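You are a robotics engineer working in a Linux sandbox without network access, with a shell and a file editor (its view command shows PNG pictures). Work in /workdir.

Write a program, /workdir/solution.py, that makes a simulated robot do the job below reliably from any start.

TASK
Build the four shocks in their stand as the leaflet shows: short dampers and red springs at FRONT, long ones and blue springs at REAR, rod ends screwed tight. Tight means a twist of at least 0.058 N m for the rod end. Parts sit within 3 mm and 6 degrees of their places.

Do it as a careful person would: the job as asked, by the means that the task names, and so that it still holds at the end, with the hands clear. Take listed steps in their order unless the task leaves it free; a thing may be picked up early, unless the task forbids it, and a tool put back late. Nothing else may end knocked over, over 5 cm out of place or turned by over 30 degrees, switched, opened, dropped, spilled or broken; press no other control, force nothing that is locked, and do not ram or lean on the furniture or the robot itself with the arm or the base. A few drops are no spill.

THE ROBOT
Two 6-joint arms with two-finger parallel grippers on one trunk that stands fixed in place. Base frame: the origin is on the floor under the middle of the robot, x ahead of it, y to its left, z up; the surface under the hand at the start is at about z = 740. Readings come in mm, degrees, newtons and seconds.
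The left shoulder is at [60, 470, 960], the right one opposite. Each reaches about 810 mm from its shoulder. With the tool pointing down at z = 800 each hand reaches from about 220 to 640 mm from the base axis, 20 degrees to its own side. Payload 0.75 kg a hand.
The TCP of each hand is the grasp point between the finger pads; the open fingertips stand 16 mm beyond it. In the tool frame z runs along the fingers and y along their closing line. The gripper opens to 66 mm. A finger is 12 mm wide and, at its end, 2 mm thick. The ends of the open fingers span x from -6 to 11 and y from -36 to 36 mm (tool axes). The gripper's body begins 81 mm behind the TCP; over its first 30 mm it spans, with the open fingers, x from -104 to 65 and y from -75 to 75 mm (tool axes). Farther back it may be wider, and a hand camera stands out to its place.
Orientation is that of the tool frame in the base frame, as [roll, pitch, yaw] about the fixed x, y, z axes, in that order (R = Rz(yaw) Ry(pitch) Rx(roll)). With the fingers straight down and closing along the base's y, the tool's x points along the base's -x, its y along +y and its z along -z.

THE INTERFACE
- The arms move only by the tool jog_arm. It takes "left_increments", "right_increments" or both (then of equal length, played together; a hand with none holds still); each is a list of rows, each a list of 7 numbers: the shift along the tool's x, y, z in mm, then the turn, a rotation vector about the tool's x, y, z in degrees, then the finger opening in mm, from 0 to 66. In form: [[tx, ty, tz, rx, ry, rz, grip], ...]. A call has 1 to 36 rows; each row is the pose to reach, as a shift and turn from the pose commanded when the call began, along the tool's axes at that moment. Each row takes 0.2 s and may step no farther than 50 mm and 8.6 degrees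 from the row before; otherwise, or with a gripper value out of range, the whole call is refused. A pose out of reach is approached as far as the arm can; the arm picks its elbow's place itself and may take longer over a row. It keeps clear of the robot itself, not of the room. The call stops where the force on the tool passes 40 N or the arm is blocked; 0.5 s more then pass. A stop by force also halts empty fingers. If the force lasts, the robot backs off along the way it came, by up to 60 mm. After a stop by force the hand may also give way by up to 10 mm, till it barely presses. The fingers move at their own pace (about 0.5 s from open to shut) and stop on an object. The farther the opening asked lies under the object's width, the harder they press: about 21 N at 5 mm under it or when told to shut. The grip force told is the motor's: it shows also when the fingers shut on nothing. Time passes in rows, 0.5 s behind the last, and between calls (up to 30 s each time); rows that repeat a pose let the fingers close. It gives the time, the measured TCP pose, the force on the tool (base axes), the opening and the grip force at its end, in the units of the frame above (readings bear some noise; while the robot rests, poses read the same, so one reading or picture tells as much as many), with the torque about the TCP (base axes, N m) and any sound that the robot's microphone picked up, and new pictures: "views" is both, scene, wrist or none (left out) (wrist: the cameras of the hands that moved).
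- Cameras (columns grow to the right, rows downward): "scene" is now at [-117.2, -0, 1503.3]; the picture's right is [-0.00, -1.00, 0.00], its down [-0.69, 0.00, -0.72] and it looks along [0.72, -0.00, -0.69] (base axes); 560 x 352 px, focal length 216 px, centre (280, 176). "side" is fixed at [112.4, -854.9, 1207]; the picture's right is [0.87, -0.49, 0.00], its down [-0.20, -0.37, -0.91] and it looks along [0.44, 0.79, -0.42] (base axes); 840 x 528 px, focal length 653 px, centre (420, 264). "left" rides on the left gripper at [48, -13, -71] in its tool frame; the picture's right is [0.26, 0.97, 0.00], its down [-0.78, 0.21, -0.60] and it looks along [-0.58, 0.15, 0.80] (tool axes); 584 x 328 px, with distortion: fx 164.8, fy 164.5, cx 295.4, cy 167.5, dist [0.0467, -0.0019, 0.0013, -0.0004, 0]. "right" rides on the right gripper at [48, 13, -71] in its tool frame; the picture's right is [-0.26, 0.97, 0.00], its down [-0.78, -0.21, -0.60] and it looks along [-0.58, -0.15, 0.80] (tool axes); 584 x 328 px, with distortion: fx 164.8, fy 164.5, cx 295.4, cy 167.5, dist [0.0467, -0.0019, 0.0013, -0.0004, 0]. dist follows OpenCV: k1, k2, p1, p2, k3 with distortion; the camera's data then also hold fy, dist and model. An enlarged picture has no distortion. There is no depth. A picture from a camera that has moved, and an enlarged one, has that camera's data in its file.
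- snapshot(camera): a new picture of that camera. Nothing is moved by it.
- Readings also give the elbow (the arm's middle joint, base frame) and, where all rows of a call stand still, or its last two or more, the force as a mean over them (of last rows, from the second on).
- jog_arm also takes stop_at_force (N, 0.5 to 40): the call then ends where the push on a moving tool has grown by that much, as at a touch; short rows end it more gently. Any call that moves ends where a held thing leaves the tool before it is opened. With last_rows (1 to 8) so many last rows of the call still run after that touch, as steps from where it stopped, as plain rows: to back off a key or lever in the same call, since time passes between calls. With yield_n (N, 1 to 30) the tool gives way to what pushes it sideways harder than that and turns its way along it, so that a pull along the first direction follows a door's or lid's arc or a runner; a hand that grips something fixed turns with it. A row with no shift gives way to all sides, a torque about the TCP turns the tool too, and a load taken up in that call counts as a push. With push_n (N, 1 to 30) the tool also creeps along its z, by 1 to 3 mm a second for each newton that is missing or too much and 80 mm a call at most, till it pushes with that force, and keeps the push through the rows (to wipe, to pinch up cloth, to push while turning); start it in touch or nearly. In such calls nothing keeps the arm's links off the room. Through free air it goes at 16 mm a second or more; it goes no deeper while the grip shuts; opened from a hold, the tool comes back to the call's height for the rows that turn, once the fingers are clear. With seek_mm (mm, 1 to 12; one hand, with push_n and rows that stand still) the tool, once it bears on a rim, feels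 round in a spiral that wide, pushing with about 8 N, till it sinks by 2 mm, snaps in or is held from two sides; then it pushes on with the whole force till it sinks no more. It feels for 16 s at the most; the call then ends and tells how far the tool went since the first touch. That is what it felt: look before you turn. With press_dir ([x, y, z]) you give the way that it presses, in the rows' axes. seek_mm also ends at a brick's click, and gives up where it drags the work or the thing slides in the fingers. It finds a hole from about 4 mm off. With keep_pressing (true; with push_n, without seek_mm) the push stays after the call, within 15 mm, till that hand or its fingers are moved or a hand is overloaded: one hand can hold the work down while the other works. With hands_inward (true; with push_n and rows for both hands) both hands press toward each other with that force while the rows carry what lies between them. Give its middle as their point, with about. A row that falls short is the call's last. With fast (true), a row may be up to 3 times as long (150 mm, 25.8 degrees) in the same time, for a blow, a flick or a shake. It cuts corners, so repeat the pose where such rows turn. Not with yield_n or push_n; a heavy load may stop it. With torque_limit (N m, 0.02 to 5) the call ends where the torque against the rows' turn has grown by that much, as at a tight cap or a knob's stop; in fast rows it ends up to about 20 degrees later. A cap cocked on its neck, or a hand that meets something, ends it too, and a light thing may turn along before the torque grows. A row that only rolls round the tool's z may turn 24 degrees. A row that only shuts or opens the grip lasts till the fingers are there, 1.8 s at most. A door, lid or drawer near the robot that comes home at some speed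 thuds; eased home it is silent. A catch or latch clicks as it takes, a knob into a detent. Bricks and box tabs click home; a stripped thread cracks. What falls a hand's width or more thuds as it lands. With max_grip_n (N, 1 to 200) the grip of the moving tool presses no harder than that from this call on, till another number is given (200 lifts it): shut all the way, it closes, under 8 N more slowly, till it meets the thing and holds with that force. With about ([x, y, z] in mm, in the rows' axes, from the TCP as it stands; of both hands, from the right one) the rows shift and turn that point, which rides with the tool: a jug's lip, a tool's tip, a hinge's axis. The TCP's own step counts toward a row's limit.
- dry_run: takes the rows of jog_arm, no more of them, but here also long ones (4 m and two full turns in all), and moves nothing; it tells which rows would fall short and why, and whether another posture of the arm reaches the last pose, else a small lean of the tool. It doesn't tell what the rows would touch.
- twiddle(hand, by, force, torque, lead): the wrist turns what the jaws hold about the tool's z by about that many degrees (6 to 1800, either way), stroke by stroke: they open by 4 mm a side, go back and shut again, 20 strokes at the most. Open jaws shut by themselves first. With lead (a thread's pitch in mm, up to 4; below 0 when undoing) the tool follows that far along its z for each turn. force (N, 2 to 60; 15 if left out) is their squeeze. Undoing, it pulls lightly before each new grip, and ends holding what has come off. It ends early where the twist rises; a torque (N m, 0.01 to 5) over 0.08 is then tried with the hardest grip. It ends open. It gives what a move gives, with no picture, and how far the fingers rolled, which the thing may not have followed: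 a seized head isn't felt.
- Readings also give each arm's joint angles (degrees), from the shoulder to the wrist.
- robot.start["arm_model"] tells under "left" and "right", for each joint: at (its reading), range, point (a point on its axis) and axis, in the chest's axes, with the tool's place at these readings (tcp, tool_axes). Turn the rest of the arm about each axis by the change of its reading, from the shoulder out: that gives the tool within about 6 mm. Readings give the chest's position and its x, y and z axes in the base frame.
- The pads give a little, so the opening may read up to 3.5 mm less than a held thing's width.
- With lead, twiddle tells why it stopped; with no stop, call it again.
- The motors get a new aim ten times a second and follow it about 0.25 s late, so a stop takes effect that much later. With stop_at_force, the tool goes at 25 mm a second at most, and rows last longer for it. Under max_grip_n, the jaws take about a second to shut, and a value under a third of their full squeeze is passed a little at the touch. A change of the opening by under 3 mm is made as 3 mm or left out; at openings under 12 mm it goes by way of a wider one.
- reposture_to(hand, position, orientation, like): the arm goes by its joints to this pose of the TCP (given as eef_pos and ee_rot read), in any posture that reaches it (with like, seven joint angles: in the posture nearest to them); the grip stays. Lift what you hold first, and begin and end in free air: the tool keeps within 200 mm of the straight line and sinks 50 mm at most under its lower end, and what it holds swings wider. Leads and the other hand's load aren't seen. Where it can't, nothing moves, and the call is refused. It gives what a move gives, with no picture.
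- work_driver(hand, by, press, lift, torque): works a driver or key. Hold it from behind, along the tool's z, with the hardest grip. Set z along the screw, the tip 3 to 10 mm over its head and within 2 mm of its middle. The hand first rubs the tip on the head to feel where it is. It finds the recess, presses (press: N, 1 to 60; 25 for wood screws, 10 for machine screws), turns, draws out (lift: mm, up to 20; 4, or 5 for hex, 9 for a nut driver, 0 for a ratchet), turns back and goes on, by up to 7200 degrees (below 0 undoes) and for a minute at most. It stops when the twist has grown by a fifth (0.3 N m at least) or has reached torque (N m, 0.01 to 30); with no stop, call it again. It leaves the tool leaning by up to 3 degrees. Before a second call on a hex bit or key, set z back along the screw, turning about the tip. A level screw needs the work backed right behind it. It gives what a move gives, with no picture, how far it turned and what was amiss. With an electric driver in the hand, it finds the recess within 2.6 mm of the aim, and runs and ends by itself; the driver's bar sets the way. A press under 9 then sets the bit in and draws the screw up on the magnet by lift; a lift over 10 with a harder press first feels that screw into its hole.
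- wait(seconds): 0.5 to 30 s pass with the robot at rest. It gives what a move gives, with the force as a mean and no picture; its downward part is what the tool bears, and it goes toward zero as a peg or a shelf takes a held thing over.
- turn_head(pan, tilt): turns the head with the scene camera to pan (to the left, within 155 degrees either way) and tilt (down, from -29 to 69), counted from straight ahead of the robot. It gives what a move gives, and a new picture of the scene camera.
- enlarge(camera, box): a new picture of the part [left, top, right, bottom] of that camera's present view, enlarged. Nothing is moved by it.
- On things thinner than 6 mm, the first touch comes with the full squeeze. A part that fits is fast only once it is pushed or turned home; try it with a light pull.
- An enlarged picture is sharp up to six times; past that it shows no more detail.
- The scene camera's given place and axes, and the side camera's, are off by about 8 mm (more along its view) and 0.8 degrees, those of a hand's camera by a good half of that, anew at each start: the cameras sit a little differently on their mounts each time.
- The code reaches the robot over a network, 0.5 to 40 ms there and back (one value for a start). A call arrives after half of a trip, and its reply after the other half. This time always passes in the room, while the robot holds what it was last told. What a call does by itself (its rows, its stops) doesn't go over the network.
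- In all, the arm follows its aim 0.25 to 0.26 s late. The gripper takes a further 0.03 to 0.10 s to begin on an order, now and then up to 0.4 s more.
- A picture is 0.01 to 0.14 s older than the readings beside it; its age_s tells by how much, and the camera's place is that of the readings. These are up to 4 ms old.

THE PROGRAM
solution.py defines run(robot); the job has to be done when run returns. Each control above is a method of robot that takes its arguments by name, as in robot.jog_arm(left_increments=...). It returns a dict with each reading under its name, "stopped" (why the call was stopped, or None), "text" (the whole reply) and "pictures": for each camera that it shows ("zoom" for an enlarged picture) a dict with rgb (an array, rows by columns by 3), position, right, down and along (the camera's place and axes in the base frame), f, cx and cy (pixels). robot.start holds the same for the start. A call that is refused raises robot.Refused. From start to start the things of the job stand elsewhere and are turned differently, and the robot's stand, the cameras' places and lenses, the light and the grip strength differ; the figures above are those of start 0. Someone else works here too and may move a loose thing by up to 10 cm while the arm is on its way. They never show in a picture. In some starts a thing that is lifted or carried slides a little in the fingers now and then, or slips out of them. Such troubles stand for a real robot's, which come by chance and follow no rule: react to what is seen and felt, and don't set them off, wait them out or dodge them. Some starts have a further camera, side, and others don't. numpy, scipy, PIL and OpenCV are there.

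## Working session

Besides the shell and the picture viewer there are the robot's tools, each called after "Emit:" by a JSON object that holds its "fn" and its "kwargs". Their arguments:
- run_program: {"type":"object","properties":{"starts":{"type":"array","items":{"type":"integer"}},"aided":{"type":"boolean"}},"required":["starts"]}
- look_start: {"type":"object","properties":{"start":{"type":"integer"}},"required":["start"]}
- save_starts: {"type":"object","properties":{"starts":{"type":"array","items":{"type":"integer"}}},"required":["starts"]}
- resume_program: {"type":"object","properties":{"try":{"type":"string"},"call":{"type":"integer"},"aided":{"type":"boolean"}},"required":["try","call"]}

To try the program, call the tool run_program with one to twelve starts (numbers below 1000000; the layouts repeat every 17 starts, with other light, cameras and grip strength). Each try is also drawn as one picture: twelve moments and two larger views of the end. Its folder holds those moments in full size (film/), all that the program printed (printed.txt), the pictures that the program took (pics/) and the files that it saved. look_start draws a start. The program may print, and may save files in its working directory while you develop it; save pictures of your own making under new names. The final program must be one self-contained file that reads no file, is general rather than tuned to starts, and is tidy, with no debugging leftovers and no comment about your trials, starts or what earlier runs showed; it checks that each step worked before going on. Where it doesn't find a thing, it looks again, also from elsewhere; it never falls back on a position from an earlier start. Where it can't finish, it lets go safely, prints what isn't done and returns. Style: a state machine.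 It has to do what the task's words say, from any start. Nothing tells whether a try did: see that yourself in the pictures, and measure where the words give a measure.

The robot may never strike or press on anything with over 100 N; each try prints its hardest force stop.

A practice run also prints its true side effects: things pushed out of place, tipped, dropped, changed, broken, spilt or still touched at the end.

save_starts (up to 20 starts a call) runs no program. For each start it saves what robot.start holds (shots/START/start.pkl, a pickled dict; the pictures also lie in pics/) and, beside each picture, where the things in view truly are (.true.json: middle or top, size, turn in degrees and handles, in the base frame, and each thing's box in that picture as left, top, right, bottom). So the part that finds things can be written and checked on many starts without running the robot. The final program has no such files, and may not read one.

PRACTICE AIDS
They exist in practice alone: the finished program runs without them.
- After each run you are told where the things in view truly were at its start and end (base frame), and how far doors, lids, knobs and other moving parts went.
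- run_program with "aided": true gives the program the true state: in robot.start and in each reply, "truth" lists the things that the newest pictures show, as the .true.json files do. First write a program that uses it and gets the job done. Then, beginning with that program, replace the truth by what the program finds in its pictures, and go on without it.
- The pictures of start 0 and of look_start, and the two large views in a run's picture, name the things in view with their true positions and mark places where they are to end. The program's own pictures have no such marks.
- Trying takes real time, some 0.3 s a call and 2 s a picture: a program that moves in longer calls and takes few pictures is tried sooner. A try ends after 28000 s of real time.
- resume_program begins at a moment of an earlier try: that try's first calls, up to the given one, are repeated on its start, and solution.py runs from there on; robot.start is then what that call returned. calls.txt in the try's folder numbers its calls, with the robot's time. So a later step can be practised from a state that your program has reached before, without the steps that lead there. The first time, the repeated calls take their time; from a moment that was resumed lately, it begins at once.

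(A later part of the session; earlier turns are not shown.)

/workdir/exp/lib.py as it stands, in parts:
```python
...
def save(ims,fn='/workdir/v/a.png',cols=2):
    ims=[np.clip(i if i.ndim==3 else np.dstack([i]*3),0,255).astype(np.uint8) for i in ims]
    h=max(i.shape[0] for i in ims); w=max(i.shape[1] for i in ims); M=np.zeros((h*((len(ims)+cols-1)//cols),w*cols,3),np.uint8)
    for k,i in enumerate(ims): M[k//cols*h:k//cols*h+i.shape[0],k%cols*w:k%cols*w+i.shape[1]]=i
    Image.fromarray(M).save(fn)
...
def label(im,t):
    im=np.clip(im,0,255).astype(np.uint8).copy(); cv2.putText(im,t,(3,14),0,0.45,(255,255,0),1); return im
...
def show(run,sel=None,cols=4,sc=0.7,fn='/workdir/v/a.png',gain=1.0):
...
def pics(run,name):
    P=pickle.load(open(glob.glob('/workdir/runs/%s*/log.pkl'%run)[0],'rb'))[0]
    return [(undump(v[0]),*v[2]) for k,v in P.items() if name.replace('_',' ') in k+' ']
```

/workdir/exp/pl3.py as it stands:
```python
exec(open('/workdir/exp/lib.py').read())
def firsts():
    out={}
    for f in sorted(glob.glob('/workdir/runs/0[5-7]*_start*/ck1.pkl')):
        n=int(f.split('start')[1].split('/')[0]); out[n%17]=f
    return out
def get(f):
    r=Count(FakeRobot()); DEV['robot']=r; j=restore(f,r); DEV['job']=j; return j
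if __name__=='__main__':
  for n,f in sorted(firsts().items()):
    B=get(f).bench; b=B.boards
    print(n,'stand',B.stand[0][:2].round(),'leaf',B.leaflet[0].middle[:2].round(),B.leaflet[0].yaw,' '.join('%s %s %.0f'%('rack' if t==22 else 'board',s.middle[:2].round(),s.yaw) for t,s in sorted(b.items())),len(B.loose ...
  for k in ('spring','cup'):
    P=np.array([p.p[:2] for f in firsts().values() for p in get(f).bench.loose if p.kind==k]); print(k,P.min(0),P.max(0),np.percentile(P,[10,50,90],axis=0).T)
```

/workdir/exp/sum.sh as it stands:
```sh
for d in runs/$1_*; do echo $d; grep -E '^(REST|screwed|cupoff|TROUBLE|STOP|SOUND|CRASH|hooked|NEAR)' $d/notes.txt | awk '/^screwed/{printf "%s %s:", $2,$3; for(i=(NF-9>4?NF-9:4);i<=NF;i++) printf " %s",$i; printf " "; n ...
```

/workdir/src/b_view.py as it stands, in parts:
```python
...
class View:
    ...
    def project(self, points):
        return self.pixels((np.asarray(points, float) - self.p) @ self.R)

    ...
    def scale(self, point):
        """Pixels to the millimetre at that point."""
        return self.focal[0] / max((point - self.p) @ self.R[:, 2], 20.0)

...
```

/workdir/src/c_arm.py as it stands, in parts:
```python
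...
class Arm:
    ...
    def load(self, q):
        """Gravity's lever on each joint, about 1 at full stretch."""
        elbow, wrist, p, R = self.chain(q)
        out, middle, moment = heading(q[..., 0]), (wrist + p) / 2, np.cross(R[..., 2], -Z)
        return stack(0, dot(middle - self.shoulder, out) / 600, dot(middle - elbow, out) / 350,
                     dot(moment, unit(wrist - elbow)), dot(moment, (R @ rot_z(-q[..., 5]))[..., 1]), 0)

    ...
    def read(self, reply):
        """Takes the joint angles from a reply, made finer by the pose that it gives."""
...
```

View /workdir/v/a.png

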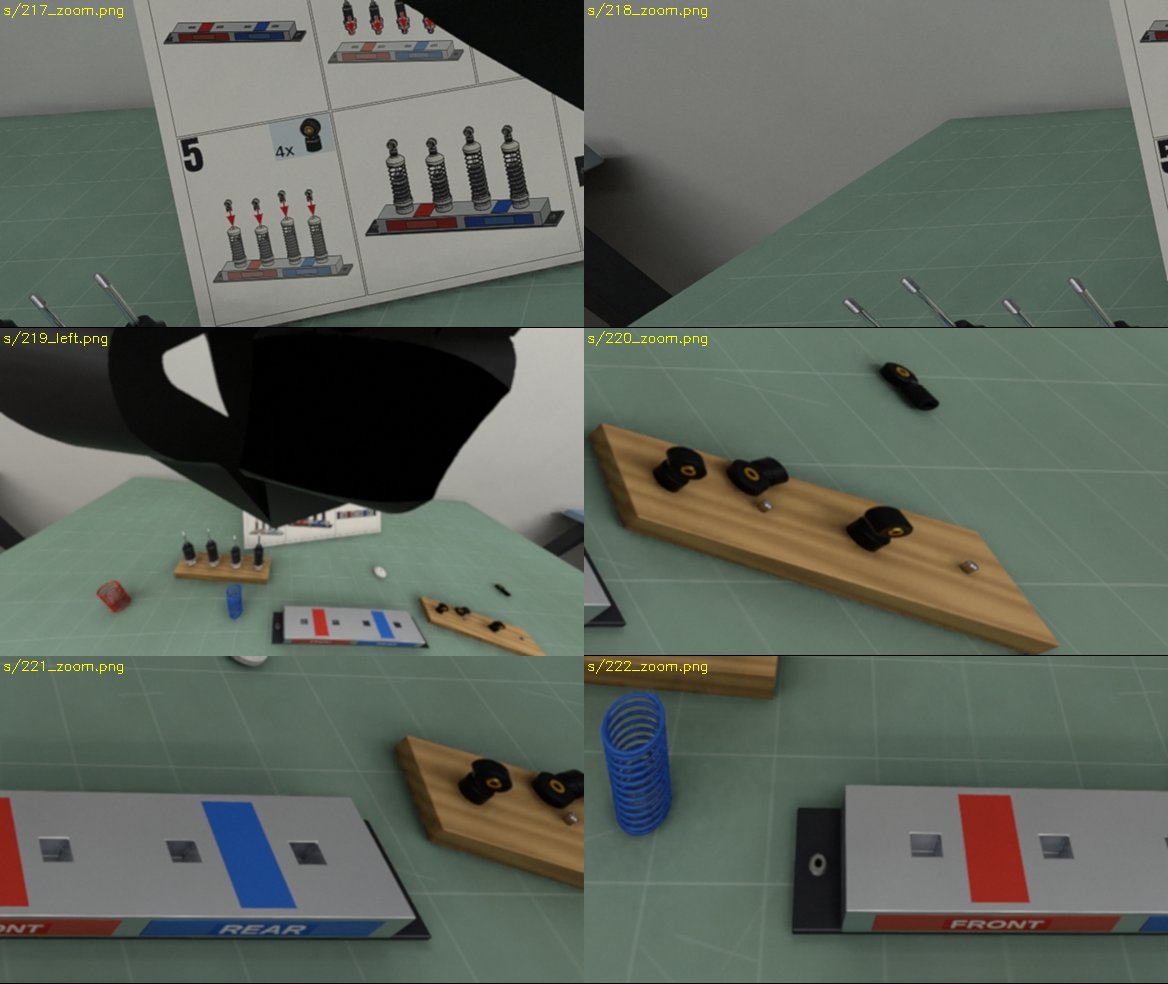

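```bash
cd /workdir; python3 - <<'E'
exec(open('/workdir/exp/pl3.py').read().split("if __name__")[0])
ims=[label(np.array(Image.open('/workdir/runs/089_start167/pics/'+f).convert('RGB'))[::-1,::-1],f) for f in ('241_right.png','242_zoom.png')]
c=np.array([535,-195,20.])
for nm,ks in (('h0_pano',(8,9)),('h1_pano',(8,9))):
  V=[v[0] for v in pics('089_start167',nm)]
  for k in ks:
    v=V[k]; x,y=v.project(c).astype(int); s=int(35*v.scale(c))
    I=np.pad(np.clip(255*(v.rgb/255)**.6,0,255),((400,400),(400,400),(0,0)))[y+400-s:y+400+s,x+400-int(s*1.78):x+400+int(s*1.78)]
    ims.append(label(cv2.resize(I.astype(np.uint8)[::-1,::-1],(584,328)),nm+str(v.p.round())))
save(ims,cols=2)
E
cat src/f_plan.py | sed -n 1,200p
```

```text
# ---------------------------------------------------------------- planning

TILTS = np.arange(-150.0, 151.0, 5.0)     # of the fingers against a part's axis
SPINS = np.arange(-180.0, 180.0, 7.5)     # of the fingers round it
STROKE = 90.0
SPOTS = stack(np.array([290.0, 355.0, 420.0])[:, None], np.arange(-280.0, 281.0, 70.0), 0).reshape(-1, 3)
NEVER = 1000.0
# Pinches: the height on the part's axis, the extra opening, how far the closing line may run along the axis, the extra cost.
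PINCHES = {"rod end": [(12.5, 8, 1.0, 0), (4.0, 8, 0.4, 2), (19.0, 8, 0.4, 2)],
           "damper": [(48.0, 8, 0.45, 0), (60.0, 8, 0.45, 1), (56.0, 20, 0.7, 2), (62.0, 36, 0.88, 4)]}
NUDGE, NUDGE_OPENING = 30.0, 7


class Hop(namedtuple("Hop", "cost arm part grasp goal slot pinch wider aside", defaults=[NEVER] + [None] * 6 + [0.0] * 2)):
    """One pick and place: the tool's attitude in the part's frame, the part as it is to end, and its slot if any.

    A pinch, given as the height on the part's axis, is a grasp that lets the part turn in the fingers; it opens
    them wider by some mm, and may have the pads aside, for room.
    """

    def waist(self):
        return self.pinch or self.part.waist

    def opening(self):
        return self.part.opening + self.wider

    def tool(self):
        """The tool's attitude at the grasp; the roll of a lying damper does not tilt the closing line."""
        R = self.part.R @ self.grasp
        return turn_between(R[:, 1], R[:, 1] * [1, 1, 0]) @ R if self.part.kind == "damper" else R

    def grasp_pose(self):
        R = self.tool()
        return pads_at(self.part.at(self.waist()), R, self.part.floor()) + self.aside * heading(azimuth(R)), R


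class Nudge(Hop):
    """A push along the floor towards the goal, with the fingers nearly shut."""

    def opening(self):
        return NUDGE_OPENING

    def way(self):
        return unit((self.goal.p - self.part.p) * [1, 1, 0])

    def grasp_pose(self):
        R = self.tool()
        return behind(self.part, self.way(), R), R


def behind(part, way, R):
    """The TCP that puts the fingertips just off the floor and just behind the part, for a push that way."""
    body, floor = np.concatenate(part.hull()), part.floor()
    p = pads_at(np.r_[part.at(part.height / 2)[:2], floor], R, floor + 1.5)
    fingers = np.concatenate(finger_points(NUDGE_OPENING)) @ R.mT + p[..., None, :]
    front = np.where(fingers[..., 2] < body[:, 2].max() + 3, fingers @ way, -np.inf).max(-1)
    return p - (front - (body @ way).min() + 4)[..., None] * way


def pads_at(point, R, floor=0.0):
    """The TCP that puts the pads at the point, or higher where the fingertips would touch the floor."""
    dip = 5 * np.abs(R[..., 2, 2]) + 5.3 * np.abs(R[..., 2, 0])
    return point + np.maximum(floor + 0.8 + dip - point[2], 0)[..., None] * Z - R @ PAD


def off_spots(part):
    """How far the part is from the nearest of the spots where parts are put down."""
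    return norm((SPOTS - part.at(part.waist))[:, :2]).min()


def posture_cost(arm, p, R):
    """Grows as the arm nears a joint limit, full stretch or a straight wrist."""
    q = arm.joints(p, R)
    room = stack(arm.margin(q) / 10, (q[..., 2] - 12) / 24, (q[..., 4] - 12) / 18).min(-1)
    return np.where(room > 0.15, 10 * np.clip(1 - room, 0, 1) ** 2, NEVER) + np.abs(q[..., 3]) / 90 + np.abs(q[..., 5]) / 120


def access_cost(arm, obstacles, p, R, gap, floor, leeway=0.0):
    """Cost of coming straight down to each pose from over the obstacles and working there with that opening."""
    cost = posture_cost(arm, p, R)
    for lift in np.linspace(0, max(obstacles.ceiling() - floor, 20), 4)[1:]:
        fit = cost < NEVER
        cost[fit] = np.maximum(cost[fit], posture_cost(arm, p[fit] + lift * Z, R[fit]))
    fit, hand, floor = cost < NEVER, gripper_points(gap), min(floor, STAND_TOP)
    if fit.any():
        heights = R[fit][:, 2] @ hand.T + p[fit][:, 2:] + np.where(hand[:, 2] > -10, 7, -1) - floor
        room = np.min([obstacles.room(p[fit], R[fit], gap, floor) + leeway, heights.min(1),
                       1.5 * obstacles.peg_room(p[fit], R[fit], gap) + leeway / 3], 0)
        cost[fit] += np.where(room > 1.0, 14 * np.clip(1 - room / 8, 0, 1) ** 2, NEVER)
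    return cost


def grasps(part):
    """The tool's attitudes in the part's frame, by tilt and spin; a rod end is held by its rim or by its faces."""
    return attitude(SPINS[::12] if part.kind == "rod end" else SPINS, TILTS[:, None])


def alike(part, cost):
    """For each grasp, the least cost among the grasps that hold the part in the same way."""
    if part.round:
        return np.broadcast_to(cost.min(-1, keepdims=True), cost.shape)
    return np.minimum(cost, np.roll(cost, cost.shape[-1] // 2, -1))


def hold_costs(arm, obstacles, part, attitudes=None):
    """Cost, by attitude and grasp, of working on the part where it is; the attitudes turn it round its waist."""
    tools = (part.R[None] if attitudes is None else attitudes)[:, None, None] @ grasps(part)
    usable = (np.abs(tools[..., 2, 1]) < 0.1) & (tools[..., 2, 2] < -0.3)
    cost = np.full(usable.shape, NEVER)
    if usable.any():
        _, first, index = np.unique(np.round(tools[usable].reshape(-1, 9) @ np.sqrt(np.arange(2, 11)) ** 3, 5), True, True)
        R, floor = tools[usable][first], part.floor()
        cost[usable] = access_cost(arm, obstacles, pads_at(part.at(part.waist), R, floor), R, part.opening, floor)[index]
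    return cost


def slot_costs(arm, obstacles, part):
    """Attitudes of a part at its place in the stand, and the cost of each grasp; a rod end needs room for a stroke."""
    attitudes = rot_z(SPINS) if part.kind == "rod end" else part.R[None]
    cost = hold_costs(arm, obstacles, part, attitudes)
    if part.kind == "rod end":
        sweep = np.array([np.roll(cost, k, 0) for k in range(int(STROKE / 7.5) + 1)])
        cost = 0.7 * sweep.max(0) + 0.3 * sweep.mean(0) + NEVER * (sweep.max(0) >= NEVER) + [0, 25, 0, 25]
    if part.kind == "damper":
        cost = np.max([np.roll(cost, k, -1) for k in (-1, 0, 1)], 0)
    cost = cost + 0.25 * np.minimum(np.max([np.roll(cost, k, 1) for k in (-2, -1, 1, 2)], 0) - cost, 20).clip(0)
    backward = np.where((TILTS < -20) & (part.kind == "damper"), 25, NEVER)
    steep = np.where(part.kind == "rod end", 15 * (TILTS > 50), 0)
    return attitudes, cost + np.where(TILTS < 15, backward, ((TILTS - 32) / 14) ** 2 + steep)[:, None]


class Planner:
    """Chooses the next pick and place, by way of free slots or of the mat where one grasp does not do.

    With leeway (mm), pinches and nudges may come that much nearer to obstacles, whose outlines have a margin.
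    """

    def __init__(self, arms, bench, failed, leeway):
        self.arms, self.bench, self.failed, self.leeway, self.memo = arms, bench, failed, leeway, {}

    def remembered(self, function, part, *arguments):
        key = function.__name__, part if part.kind == "damper" else str(part), arguments
        if key not in self.memo:
            self.memo[key] = function(part, *arguments)
        return self.memo[key]

    def surroundings(self, part, later):
        """The obstacles without that part; if later, with the shocks as they will stand when it is due."""
        kinds = KINDS[:KINDS.index(part.kind)] if later else []
        return self.bench.obstacles(part, more=[self.bench.due(index, kind) for index in range(4) for kind in kinds])

    def shunned(self, part, tools):
        """Extra cost of the tool's attitudes that are like those of failed tries on the same spot."""
        tried = [R for point, R in self.failed if norm(point - part.at(part.middle)) < 15]
        return sum((12 * np.exp((np.sum(tools * R, (-1, -2)) - 3) / 0.15) for R in tried), np.zeros(tools.shape[:-2]))

    def access(self, hop):
        """The cost of reaching the hop's grasp, with the part as it is known now."""
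        p, R = hop.grasp_pose()
        return access_cost(hop.arm, self.bench.obstacles(hop.part), p[None], R[None], hop.opening(), hop.part.floor(), 3.0)[0]

    def slot_options(self, part, index):
        """The poses of the part in that slot, and the cost by arm, pose and grasp."""
        goal = self.bench.due(index, part.kind, part.long if part.kind == "damper" else None)
        tables = [slot_costs(arm, self.surroundings(part, True), goal) for arm in self.arms]
        attitudes, costs = tables[0][0], np.array([cost for _, cost in tables])
        return [(goal, R, index) for R in attitudes], costs + self.shunned(goal, attitudes[:, None, None] @ grasps(goal))

    def free_spots(self, reach=36.0):
        obstacles = self.bench.obstacles()
        around = np.concatenate([ring(radius, 5) for radius in np.arange(reach, 10, -18)])
        return [spot for spot in SPOTS if obstacles.clearance(around + spot) > 10]

    def stations(self, part, upright):
        """Places where the part may wait, like slot_options."""
        rests, options = part.rests()[:1 if upright else None], []
        if part.kind == "damper":
            options = [self.remembered(self.slot_options, part, index) for index in self.bench.vacant()]
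            rests = [(height, rot_z(SPINS[::2]) @ part.R) for height, _ in rests[1:]]
        obstacles = self.surroundings(part if part.kind == "damper" else Part(part.kind, part.long), True)
        for spot in self.free_spots(36 if upright else max(36, part.waist)):
            for height, attitudes in rests:
                goal = part.resting(spot + height * Z, attitudes[0])
                goal.p[:2] += (spot - goal.at(part.waist))[:2]
                costs = np.array([hold_costs(arm, obstacles, goal, attitudes) for arm in self.arms])
                costs += self.shunned(goal, attitudes[:, None, None] @ grasps(goal)) + 2 * (spot[0] < 300)
                options.append(([(goal, R, None) for R in attitudes], costs))
        return options

    def route(self, part, fetch=False, later=False):
        """The first hop of the part's cheapest way into the stand; if fetch, a hop to a place where it can wait."""
        bench, hop_cost = self.bench, 25 if part.kind == "damper" else 12
        slots = [index for index in bench.wanting(part) if bench.parked(index) in (None, part)]
        options = [self.remembered(self.slot_options, part, index) for index in slots]
        if not options:
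            return Hop()
        faces = np.array([0, 3, 0, 3]) if part.kind == "rod end" else 0
        start = np.array([hold_costs(arm, self.surroundings(part, later), part)[0] for arm in self.arms])
        start += faces + self.shunned(part, part.R @ grasps(part))
        places, costs = sum((item[0] for item in options), []), np.concatenate([item[1] for item in options], 1)
```

View /workdir/v/a.png

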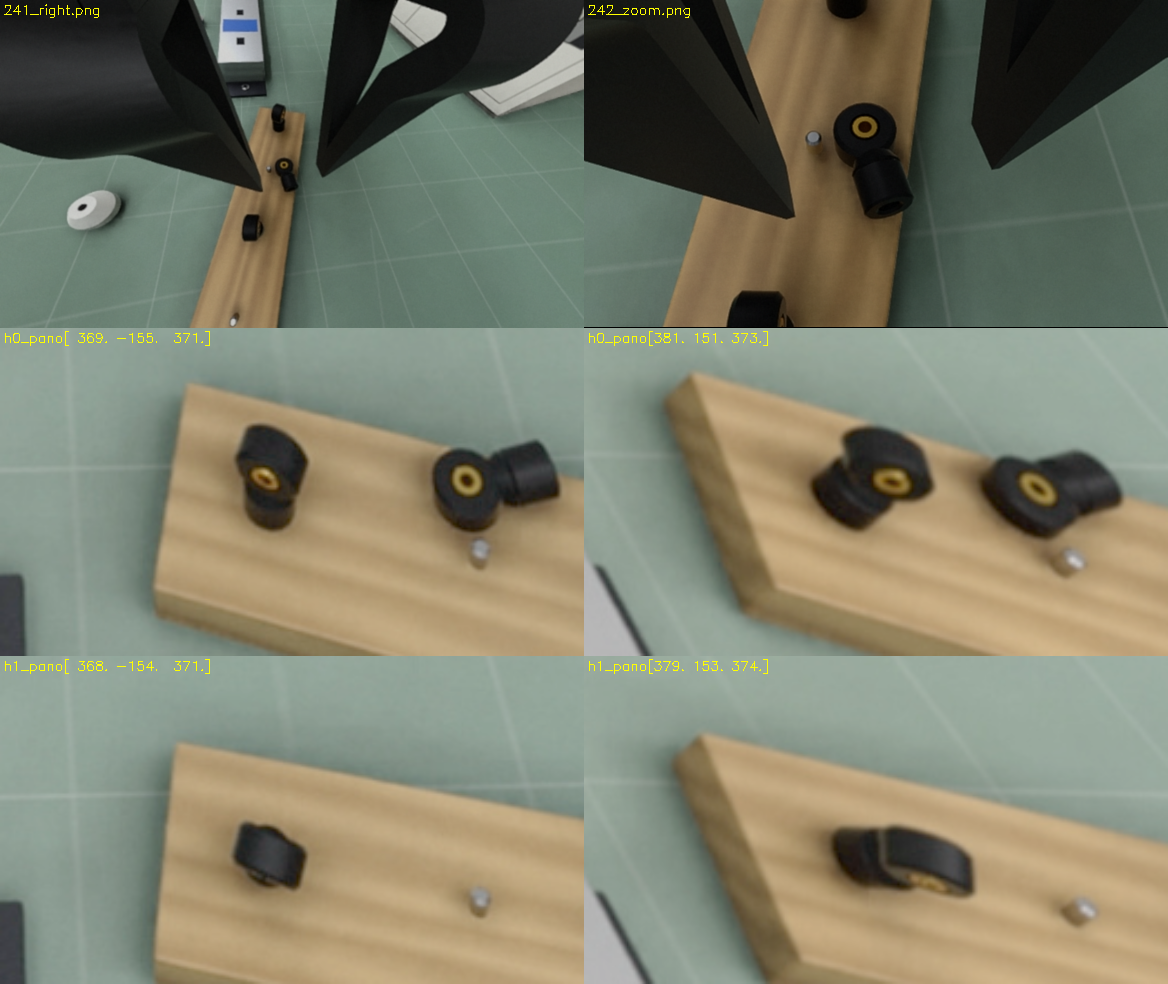

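```bash
cd /workdir; sed -n 200,339p src/f_plan.py
```

```text
        places, costs = sum((item[0] for item in options), []), np.concatenate([item[1] for item in options], 1)
        onward = alike(part, costs.min(1))
        options = self.remembered(self.stations, part, part.upright()) if fetch or (start + onward).min() > hop_cost + 3 else []
        costs = costs + NEVER * fetch
        if options:
            waiting = np.concatenate([item[1] for item in options], 1)
            for _ in range(3):
                via = waiting + ((waiting + faces + onward[:, None]).min((0, 2, 3)) + hop_cost)[:, None, None]
                onward = np.minimum(onward, alike(part, via.min(1)))
            places, costs = places + sum((item[0] for item in options), []), np.concatenate([costs, via], 1)
        total = start + alike(part, costs.min(1))
        side, tilt, spin = np.unravel_index(total.argmin(), total.shape)
        choice = np.where(alike(part, np.arange(total.shape[-1]) != spin), np.inf, costs[side, :, tilt])
        place, turned = np.unravel_index(choice.argmin(), choice.shape)
        (goal, R, slot), held = places[place], grasps(part)[tilt]
        goal = goal.resting(goal.at(part.waist), R @ held[turned] @ held[spin].T, part.waist)
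        return Hop(total.min(), self.arms[side], part, held[spin], goal, slot)

    def pinch(self, part, obstacles):
        """A hop that brings a lying rod end or damper out into the open; the fingers turn it as they close."""
        tools, floor, best = attitude(SPINS, TILTS[np.abs(TILTS - 5) < 53, None]), part.floor(), Hop()
        spots, crosswise = self.free_spots(max(36, part.waist)), np.abs(tools[..., 1] @ part.R[:, 2])
        awkward = 10 * crosswise * np.sqrt(1 - crosswise ** 2) + 2 * crosswise + self.shunned(part, tools)
        for arm, (waist, wider, most, extra), aside in itertools.product(self.arms, PINCHES[part.kind], (0.0, -3.5, 3.5)):
            point, opening = part.at(waist), part.opening + wider
            p = pads_at(point, tools, floor) + aside * heading(SPINS)
            start = access_cost(arm, obstacles, p, tools, opening, floor, self.leeway) + awkward
            start += extra + NEVER * (crosswise > most) + abs(aside)
            for spot in sorted(spots, key=lambda spot: norm(spot - [365, -arm.mirror * 170, 0]))[:3 * (start.min() < best.cost)]:
                there = spot + (point[2] - floor) * Z
                end = access_cost(arm, obstacles, pads_at(there, tools), tools, opening, 0)
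                total = start + end.min(1, keepdims=True)
                lean, spin = np.unravel_index(total.argmin(), total.shape)
                if total.min() < best.cost:
                    grasp = part.R.T @ tools[lean, spin]
                    goal = part.resting(there, tools[lean, end[lean].argmin()] @ grasp.T, waist)
                    best = Hop(total.min(), arm, part, grasp, goal, None, waist, wider, aside)
        return best

    def hardship(self, part, obstacles):
        """How hard it is to get at the part where it lies."""
        far = min(norm((part.p - arm.shoulder)[:2]) for arm in self.arms)
        costs = [hold_costs(arm, obstacles, part).min() for arm in self.arms]
        costs += [] if part.round else [self.pinch(part, obstacles).cost + 10]
        return min(40, *costs) + max(abs(far - 450) - 120, 0) / 4 + max(far - 680, 0)

    def nudge(self, part):
        """A hop that pushes a low part to where it is easier to get at; a damper's tab also turns as it rolls."""
        bench, floor, beads, best = self.bench, part.floor(), part.beads(), Hop()
        obstacles, tools = bench.obstacles(part), attitude(SPINS[::2], np.arange(-30.0, 61.0, 10.0)[:, None]).reshape(-1, 3, 3)
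        before = self.hardship(part, obstacles)
        for way in heading(SPINS[::2]):
            goal = part.moved(part.p + NUDGE * way, part.R)
            goal.p[2] += min(bench.floor(goal.at(part.middle)) - floor, 0)
            track = beads[:, None, :3] + np.arange(8, NUDGE, 4)[:, None] * way
            pegs = norm((track[:, :, None] - obstacles.pegs)[..., :2]).min((1, 2), initial=np.inf) - obstacles.PEG
            room = np.minimum(obstacles.clearance(track, floor), pegs)
            if (room < np.minimum(beads[:, 3], obstacles.ROOM) - 1.5 - self.leeway).any():
                continue
            rolling = 12 * norm(np.cross(way, part.R[:, 2])) ** 4 * (part.kind == "damper")
            gain, start = before - self.hardship(goal, obstacles) + rolling, behind(part, way, tools)
            for arm in self.arms * int(gain > 5):
                cost = np.max([access_cost(arm, obstacles, start + step * way, tools, NUDGE_OPENING, floor, self.leeway)
                               for step in np.linspace(0, NUDGE + 4, 5)], 0)
                cost += 8 * np.abs(tools[..., 1] @ way) + self.shunned(part, tools) + 20 * ramp(gain, 40, 0)
                if cost.min() < best.cost:
                    best = Nudge(cost.min(), arm, part, part.R.T @ tools[cost.argmin()], goal)
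        return best

    def put_away(self, arm):
        """A hop that ends with a held damper in a vacant slot, or else with the part at rest on a free spot of the mat."""
        part, obstacles, best = arm.held, self.bench.obstacles(), Hop(np.inf)
        for index, flip in itertools.product(self.bench.vacant(), (0, 180) if part.kind == "damper" else ()):
            goal = self.bench.due(index, "damper", part.long)
            goal.R = rot_z(flip) @ goal.R
            R = goal.R @ part.seat[1].T
            p = goal.p - R @ part.seat[0]
            cost = access_cost(arm, obstacles, p[None], R[None], part.opening, 0)[0] + self.shunned(goal, R)
            if cost < min(best.cost, 24):
                best = Hop(cost, arm, part, part.seat[1].T, goal, index)
        if best.arm:
            return best
        tools = attitude(SPINS, TILTS[np.abs(TILTS - 5) < 53, None])
        tilt = angle(tools @ part.seat[1][:, 2], Z)
        unrest = np.minimum(np.abs(tilt - 90), tilt + NEVER * (part.kind == "damper"))
        points = part.in_hand() @ tools.mT
        for spot in SPOTS:
            p = spot - points[..., 2].min(-1)[..., None] * Z
            cost = access_cost(arm, obstacles, p, tools, part.opening + 8, 0)
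            cost += unrest / 2 + norm(spot - [355, -arm.mirror * 100, 0]) / 40
            cost += 5 * (obstacles.ROOM - obstacles.clearance(points + p[..., None, :]))
            cost += 2 * (obstacles.ROOM - obstacles.clearance(spread(part.height / 2 + 25, 12.0) + spot + 5 * Z))
            pick = np.unravel_index(cost.argmin(), cost.shape)
            if cost.min() < best.cost:
                goal = part.moved(p[pick] + tools[pick] @ part.seat[0], tools[pick] @ part.seat[1])
                best = Hop(cost.min(), arm, part, part.seat[1].T, goal, None, part.waist, 8)
        return best

    def turning(self, index):
        """The hand and the stroke with which the rod end in that slot is best turned."""
        part = self.bench.shocks[index][-1]
        places, costs = self.slot_options(part, index)
        side, place, tilt, spin = np.unravel_index(costs.argmin(), costs.shape)
        goal, R, _ = places[place]
        return Hop(costs.min(), self.arms[side], part, grasps(part)[tilt, spin], goal.moved(goal.p, R), index)

    def way_out(self, part, fetch=False):
        """The part's route; where that is poor, a pinch or a nudge."""
        hop = self.route(part, fetch)
        in_the_open = part.kind == "damper" and off_spots(part) < 22
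        if hop.cost > 50 and not (part.round or part.upright() or in_the_open):
            pinch = self.pinch(part, self.bench.obstacles(part))
            hop = pinch._replace(cost=50 + pinch.cost) if 50 + pinch.cost < hop.cost else hop
        if hop.cost > 90 and (part.kind == "cup" or not part.upright()):
            nudge = self.nudge(part)
            hop = nudge._replace(cost=90 + nudge.cost / 5) if nudge.arm and 90 + nudge.cost / 5 < hop.cost else hop
        return hop

    def next_hop(self, kind):
        """The next hop towards mounting a part of that kind, or None."""
        bench = self.bench
        spare = [part for part in bench.loose if part.kind != "damper"]
        if kind == "damper":
            for part in spare:
                if bench.stand_slabs()[0].aside(part.p) < 170 and part.p[0] > bench.stand[0][0] - 50:
                    later = self.route(part, later=True).cost
                    hop = self.way_out(part, fetch=True) if later > 15 else Hop()
                    if hop.cost < min(later - 3, NEVER):
                        return hop
        due = [part for part in bench.loose if part.kind == kind]
        if kind == "damper":
            due = [part for part in due if part.long] or due
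        hop = min((self.way_out(part) for part in due), key=lambda hop: hop.cost, default=Hop())
        if hop.cost < NEVER:
            return hop
        goals = due + [bench.due(index, kind) for part in due for index in bench.wanting(part)]
        distances = {part: min((part.distance(goal) for goal in goals if goal is not part), default=np.inf) for part in spare}
        near = [part for part in spare if distances[part] < (110 if off_spots(part) > 10 else 45)]
        hops = (self.way_out(part, fetch=True) for part in sorted(near, key=distances.get))
        return next((hop for hop in hops if hop.cost < NEVER), None)
```

```bash
cd /workdir; bash exp/sum.sh 089 | grep -v "grid does" | grep -v "not where"; bash exp/sum.sh 088
```

```text
runs/089_start160
[2299 g8.0 0.20 r0.137] 24 -92.7: 12 14 17 15 16 25 17 19 20 22 cup 0.91 0.45
NEAR 72.5 ['run', 'run', 'place', 'watch']
[2305 g7.6 0.22 r0.121] 24 -99.2: 18 18 16 15 15 17 16 17 22 23 cup 0.92 0.44
[2326 g7.6 0.24 r0.114] 24 -119.7: 14 14 12 17 17 18 18 16 25 24 cup 0.90 0.56
TROUBLE grip the fingers did not close on the rod end
[2325 g7.4 0.22 r0.218] 24 -118.8: 20 18 17 17 17 20 19 18 22 31 cup 0.93 0.42
runs/089_start161
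[2305 g7.2 0.22 r0.121] 24 -99.2: 13 12 13 16 13 17 17 22 19 23 cup 0.91 0.62
[2325 g7.2 0.25 r0.142] 24 -118.9: 15 14 12 13 9 17 15 28 14 25 cup 0.89 0.23
[2311 g7.0 0.20 r0.120] 24 -105.3: 10 14 19 15 19 16 19 21 19 20 cup 0.92 1.1
[2292 g7.0 0.20 r0.143] 24 -86.0: 11 10 12 15 14 15 16 17 20 21 cup 0.94 1.2
runs/089_start162
[2338 g8.3 0.21 r0.188] 24 -132.0: 15 14 15 21 18 17 18 21 17 31 cup 0.96 0.43
[2279 g7.5 0.20 r0.113] 24 -73.1: 8 10 9 10 17 14 16 21 19 20 cup 0.84 1.0
[3410 g7.3 0.20 r0.143] 1 -1203.8: 11 13 14 17 16 15 20 20 24 20 cup 0.91 0.10
[2312 g8.3 0.22 r0.122] 24 -105.8: 3 17 24 16 17 14 19 22 17 22 cup 0.89 0.44
[2325 g8.3 0.22 r0.179] 24 -119.1: 15 14 16 15 16 18 19 20 22 25 cup 0.82 5.0
runs/089_start163
[2312 g7.4 0.20 r0.118] 24 -106.0: 11 10 12 15 15 18 16 16 21 20 cup 0.93 0.33
[2305 g7.8 0.20 r0.125] 24 -99.5: 11 13 13 14 15 17 18 18 20 23 cup 0.91 0.25
[2292 g7.7 0.21 r0.160] 24 -86.0: 7 9 11 16 18 19 18 21 19 22 cup 0.93 0.39
[2319 g7.4 0.26 r0.135] 24 -112.5: 14 11 12 15 17 17 19 18 34 26 cup 0.88 0.50
runs/089_start164
NEAR 70.7 ['survey', 'park_both', 'park', 'go_to']
[2305 g7.2 0.25 r0.139] 24 -98.5: 10 16 15 17 20 18 18 18 27 25 cup 0.95 0.95
[2312 g7.0 0.22 r0.112] 24 -105.9: 13 14 11 17 17 20 18 17 22 24 cup 0.92 0.44
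[2338 g6.9 0.27 r0.152] 24 -132.4: 13 12 19 19 19 18 19 18 27 29 cup 0.89 0.40
[2299 g7.3 0.20 r0.125] 24 -92.6: 15 19 14 16 16 17 18 18 20 21 cup 0.89 0.49
runs/089_start165
runs/089_start166
NEAR 58.0 ['run', 'run', 'place', 'watch']
NEAR 68.7 ['run', 'run', 'place', 'watch']
[2312 g7.5 0.20 r0.139] 24 -105.9: 16 18 19 25 16 18 17 16 20 23 cup 0.90 0.47
[2318 g7.5 0.23 r0.158] 24 -112.3: 18 14 14 15 17 19 14 17 23 29 cup 0.89 0.48
[2305 g7.9 0.22 r0.152] 24 -99.5: 18 14 14 15 17 19 19 19 22 24 cup 0.91 1.8
[2313 g7.9 0.20 r0.208] 24 -106.6: 13 14 9 10 12 15 15 19 20 26 cup 0.89 1.3
runs/089_start167
TROUBLE place the short damper does not show between the fingers
TROUBLE place the short damper does not go home
runs/088_start152
NEAR 65.2 ['run', 'run', 'place', 'watch']
hooked 0.86 (-0.2,-0.1,0.9) (-0.3,0.6,9.0)
[2249 g12.5 0.14 r0.108] [2338 g7.0 0.27 r0.166] 24 -132.0: 16 19 20 22 21 23 25 34 27 26 cup 0.94 0.30
[2249 g12.5 0.14 r0.095] [2339 g7.5 0.22 r0.126] 24 -132.7: 16 17 18 17 20 19 22 22 21 22 cup 0.94 0.48
[2249 g12.5 0.11 r0.063] [2325 g6.7 0.29 r0.229] 24 -119.1: 20 23 21 21 21 26 24 24 29 37 cup 0.94 0.24
[2249 g12.5 0.14 r0.110] [2338 g6.7 0.28 r0.204] 24 -132.1: 20 20 18 18 24 24 27 31 28 27 cup 0.87 1.8
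runs/088_start153
NEAR 56.8 ['run', 'run', 'place', 'watch']
[2248 g12.6 0.09 r0.042] [2338 g7.6 0.25 r0.157] 24 -131.8: 17 20 20 19 25 23 24 25 25 26 cup 0.92 0.42
[2249 g12.6 0.08 r0.097] [2338 g7.6 0.22 r0.133] 24 -132.5: 14 18 18 22 20 22 19 22 21 23 cup 0.90 0.32
[2249 g12.6 0.14 r0.110] [2339 g7.0 0.27 r0.151] 24 -132.9: 17 17 19 19 27 23 27 22 28 27 cup 0.89 0.08
[2248 g12.6 0.11 r0.099] [2338 g7.0 0.29 r0.176] 24 -131.9: 16 15 16 18 13 19 24 26 29 33 cup 0.90 0.32
runs/088_start154
[2249 g12.5 0.10 r0.077] [2338 g7.0 0.26 r0.175] 24 -132.3: 13 17 16 23 21 24 25 25 28 26 cup 0.90 0.63
[2250 g12.5 -0.01 r0.097] [2320 g7.0 0.31 r0.214] 25 -114.0: 13 17 19 11 16 13 15 36 24 31 cup 0.89 1.3
[2249 g12.5 0.20 r0.121] 23 -42.9: 8 7 10 10 6 9 12 20 14 20 cup 0.88 0.51
[2249 g12.5 0.13 r0.114] [2332 g7.0 0.30 r0.205] 24 -125.8: 14 15 16 15 17 21 25 26 30 30 cup 0.91 0.35
runs/088_start155
TROUBLE pick something is in the way of the blue spring
[2249 g12.6 0.10 r0.122] [2338 g7.3 0.30 r0.246] 24 -132.0: 19 24 24 24 24 22 26 30 26 30 cup 0.93 0.63
[2248 g12.6 0.10 r0.072] [2338 g7.0 0.25 r0.121] 24 -132.1: 20 17 19 23 18 19 26 25 26 25 cup 0.86 0.32
[2249 g12.6 0.15 r0.090] 23 -43.1: 6 8 7 7 8 5 10 15 11 15 cup 0.89 0.77
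[2249 g12.6 0.13 r0.099] [2332 g7.0 0.28 r0.179] 24 -126.1: 14 24 17 22 22 20 23 22 38 28 cup 0.89 0.78
runs/088_start156
[2249 g12.7 0.09 r0.063] [2338 g6.9 0.24 r0.174] 24 -132.0: 13 13 14 19 21 21 24 21 24 28 cup 0.92 0.58
[2249 g12.7 0.10 r0.101] [2338 g7.1 0.22 r0.136] 24 -132.4: 11 12 25 17 12 19 13 17 22 25 cup 0.91 0.42
[2249 g12.7 0.14 r0.092] [2339 g7.1 0.17 r0.100] 24 -132.6: 14 17 15 20 16 20 13 17 15 20 cup 0.94 0.61
TROUBLE grip the fingers did not close on the rod end
[2249 g12.4 0.09 r0.131] [2339 g9.9 0.26 r0.201] 24 -132.7: 14 16 17 16 17 20 26 24 26 29 cup 0.91 0.28
runs/088_start157
TROUBLE pick the cup is not where it was
runs/088_start158
[2249 g12.6 0.12 r0.124] [2319 g7.0 0.29 r0.177] 24 -113.3: 14 14 16 19 20 20 25 29 23 33 cup 0.89 0.27
[2249 g12.6 0.13 r0.084] [2339 g7.3 0.26 r0.149] 24 -132.6: 15 15 19 20 19 19 21 22 29 26 cup 0.88 0.36
[2249 g12.6 0.13 r0.062] [2338 g7.2 0.26 r0.167] 24 -132.2: 15 17 17 15 18 21 23 30 26 26 cup 0.89 0.46
[2249 g12.6 0.14 r0.080] [2338 g6.9 0.20 r0.154] 24 -132.2: 18 13 16 18 15 19 23 19 20 29 cup 0.88 0.25
runs/088_start159
NEAR 60.9 ['run', 'run', 'place', 'watch']
[2249 g12.5 0.14 r0.073] [2332 g7.0 0.28 r0.151] 24 -125.7: 23 19 18 18 21 27 21 27 28 29 cup 0.88 0.70
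[2249 g12.5 0.14 r0.083] [2338 g7.0 0.28 r0.167] 24 -131.8: 16 18 19 24 27 25 26 28 26 30 cup 0.93 0.38
[2249 g12.5 0.22 r0.154] 23 -42.9: 4 7 8 8 7 13 25 21 22 22 cup 0.93 0.43
[2249 g12.5 0.11 r0.074] [2339 g9.0 0.21 r0.111] 24 -132.7: 13 12 13 18 14 15 18 17 21 24 cup 0.85 0.54
```

```bash
cd /workdir; grep -n -A14 "^HOP.*e(.*#1" runs/089_start162/notes.txt | cut -c1-900 | tail -22; python3 - <<'E'
exec(open('/workdir/exp/pl3.py').read().split("if __name__")[0])
P=pickle.load(open('/workdir/runs/089_start162/log.pkl','rb'))[0]
ks=list(P); print(ks[-14:])
show('089_start162',[i for i,k in enumerate(ks)][-9:],3,0.72)
E
```

```text
294:HOP 23 e(359,-69) L -75/25>0/25#1 c1 @2595
295-sight 0.99 1.0 (-3.1,-0.4,-0.4) (0.0,-0.0,0.6)
296-reach 0.88
297-grip 12.7
298-carried 12.7
299-watch 75.0 260.0 10.6 0.00
300- guide 0.94 (0.7,-0.0,-0.4)
301- guide 0.84 (0.3,-0.4,0.0)
302-gauge 0.92 0.97 (0.4,-0.6,0.6) (0.0,-2.9,-8.9)
303-wide 1.6
304-depth 1.6 19:(0.4,0.7,1.7)(2.2,1.5,-1.6)
305-first (-0.5,-1.7,0.2) 12.7
306-REST 2325 g 8.3 moving 0.22 0.179
307-screwed 24 -119.1 1 -1 0 -1 2 1 -2 1 4 3 3 10 7 4 5 7 7 8 5 4 9 8 9 7 7 10 11 16 17 15 14 16 15 16 18 19 20 22 25 
308-   2>-90 e1.3 g7.3/7.3 t-6,-3,-1,2,5 | 2>-90 e1.8 g12.7/12.7 t-2,1,1,5,4 | 2>-90 e0.8 g7.3/7.3 t-6,-2,1,6,-1 | 2>-90 e0.7 g12.7/12.7 t-7,-5,2,2,3 | 2>-90 e1.1 g7.3/7.3 t2,-2,0,4,9 | 2>-90 e0.9 g12.7/12.7 t-2,0,-3,2,7 | 2>-90 e1.6 g9.1/7.5 t-1,-3,-2,0,-3 | 2>-90 e1.1 g12.7/12.7 t3,-2,1,-2,2 | 2>-90 e0.7 g7.5/7.5 t-2,0,-2,-1,2 | 2>-90 e1.2 g12.7/12.7 t3,-2,4,5,-2 | 2>-90 e0.7 g7.5/7.5 t2,2,-1,2,3 | 2>-90 e0.7 g12.7/12.7 t3,-5,-2,-2,3 | 2>-90 e1.0 g7.0/7.0 t-6,4,-3,-2,-1 | 2>-90 e0.8 g12.7/12.7 t0,1,1,2,-2 | 2>-90 e1.2 g7.5/7.5 t-1,0,-1,0,3 | 2>-90 e1.7 g12.7/12.7 t-1,-2,0,-4,1,4,0,3,-4,1,3,7,5,5 | 2>-90 e1.3 g7.8/7.5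 t-3,-1,0,-2,-1,-1,-5,-6,-1,-5,3,0,-1,-1 | 2>-90 e0.7 g12.7/12.7 t-1,3,3,1,0,2,-1,-3,-1,-1,-1,4,0,7 | 2>-90 e1.2 g7.5/7.5 t1,-5,1,2,-2,-2,1,-2,1,2,4,1,-1,0 | 2>-90 e1.1 g13.0/12.7 t2,-3,-2,-2,-3,-3,-2,0,1,-3,2,2,-4,-3 | 2>-90 e1.6 g7.8/7.8 t-5,-3,-1,-2,-1,-6,-5,0,1,-1,0,2,6
['151 h22 sight', '152 h22 held', '153 h22 held', '154 h22 down', '155 h22 check', '156 h22 check', '157 h23 sight', '158 h23 guide', '159 h23 guide', '160 h23 held', '161 h23 held', '162 h23 down', '163 h23 seated', '164 h23 seated']
```

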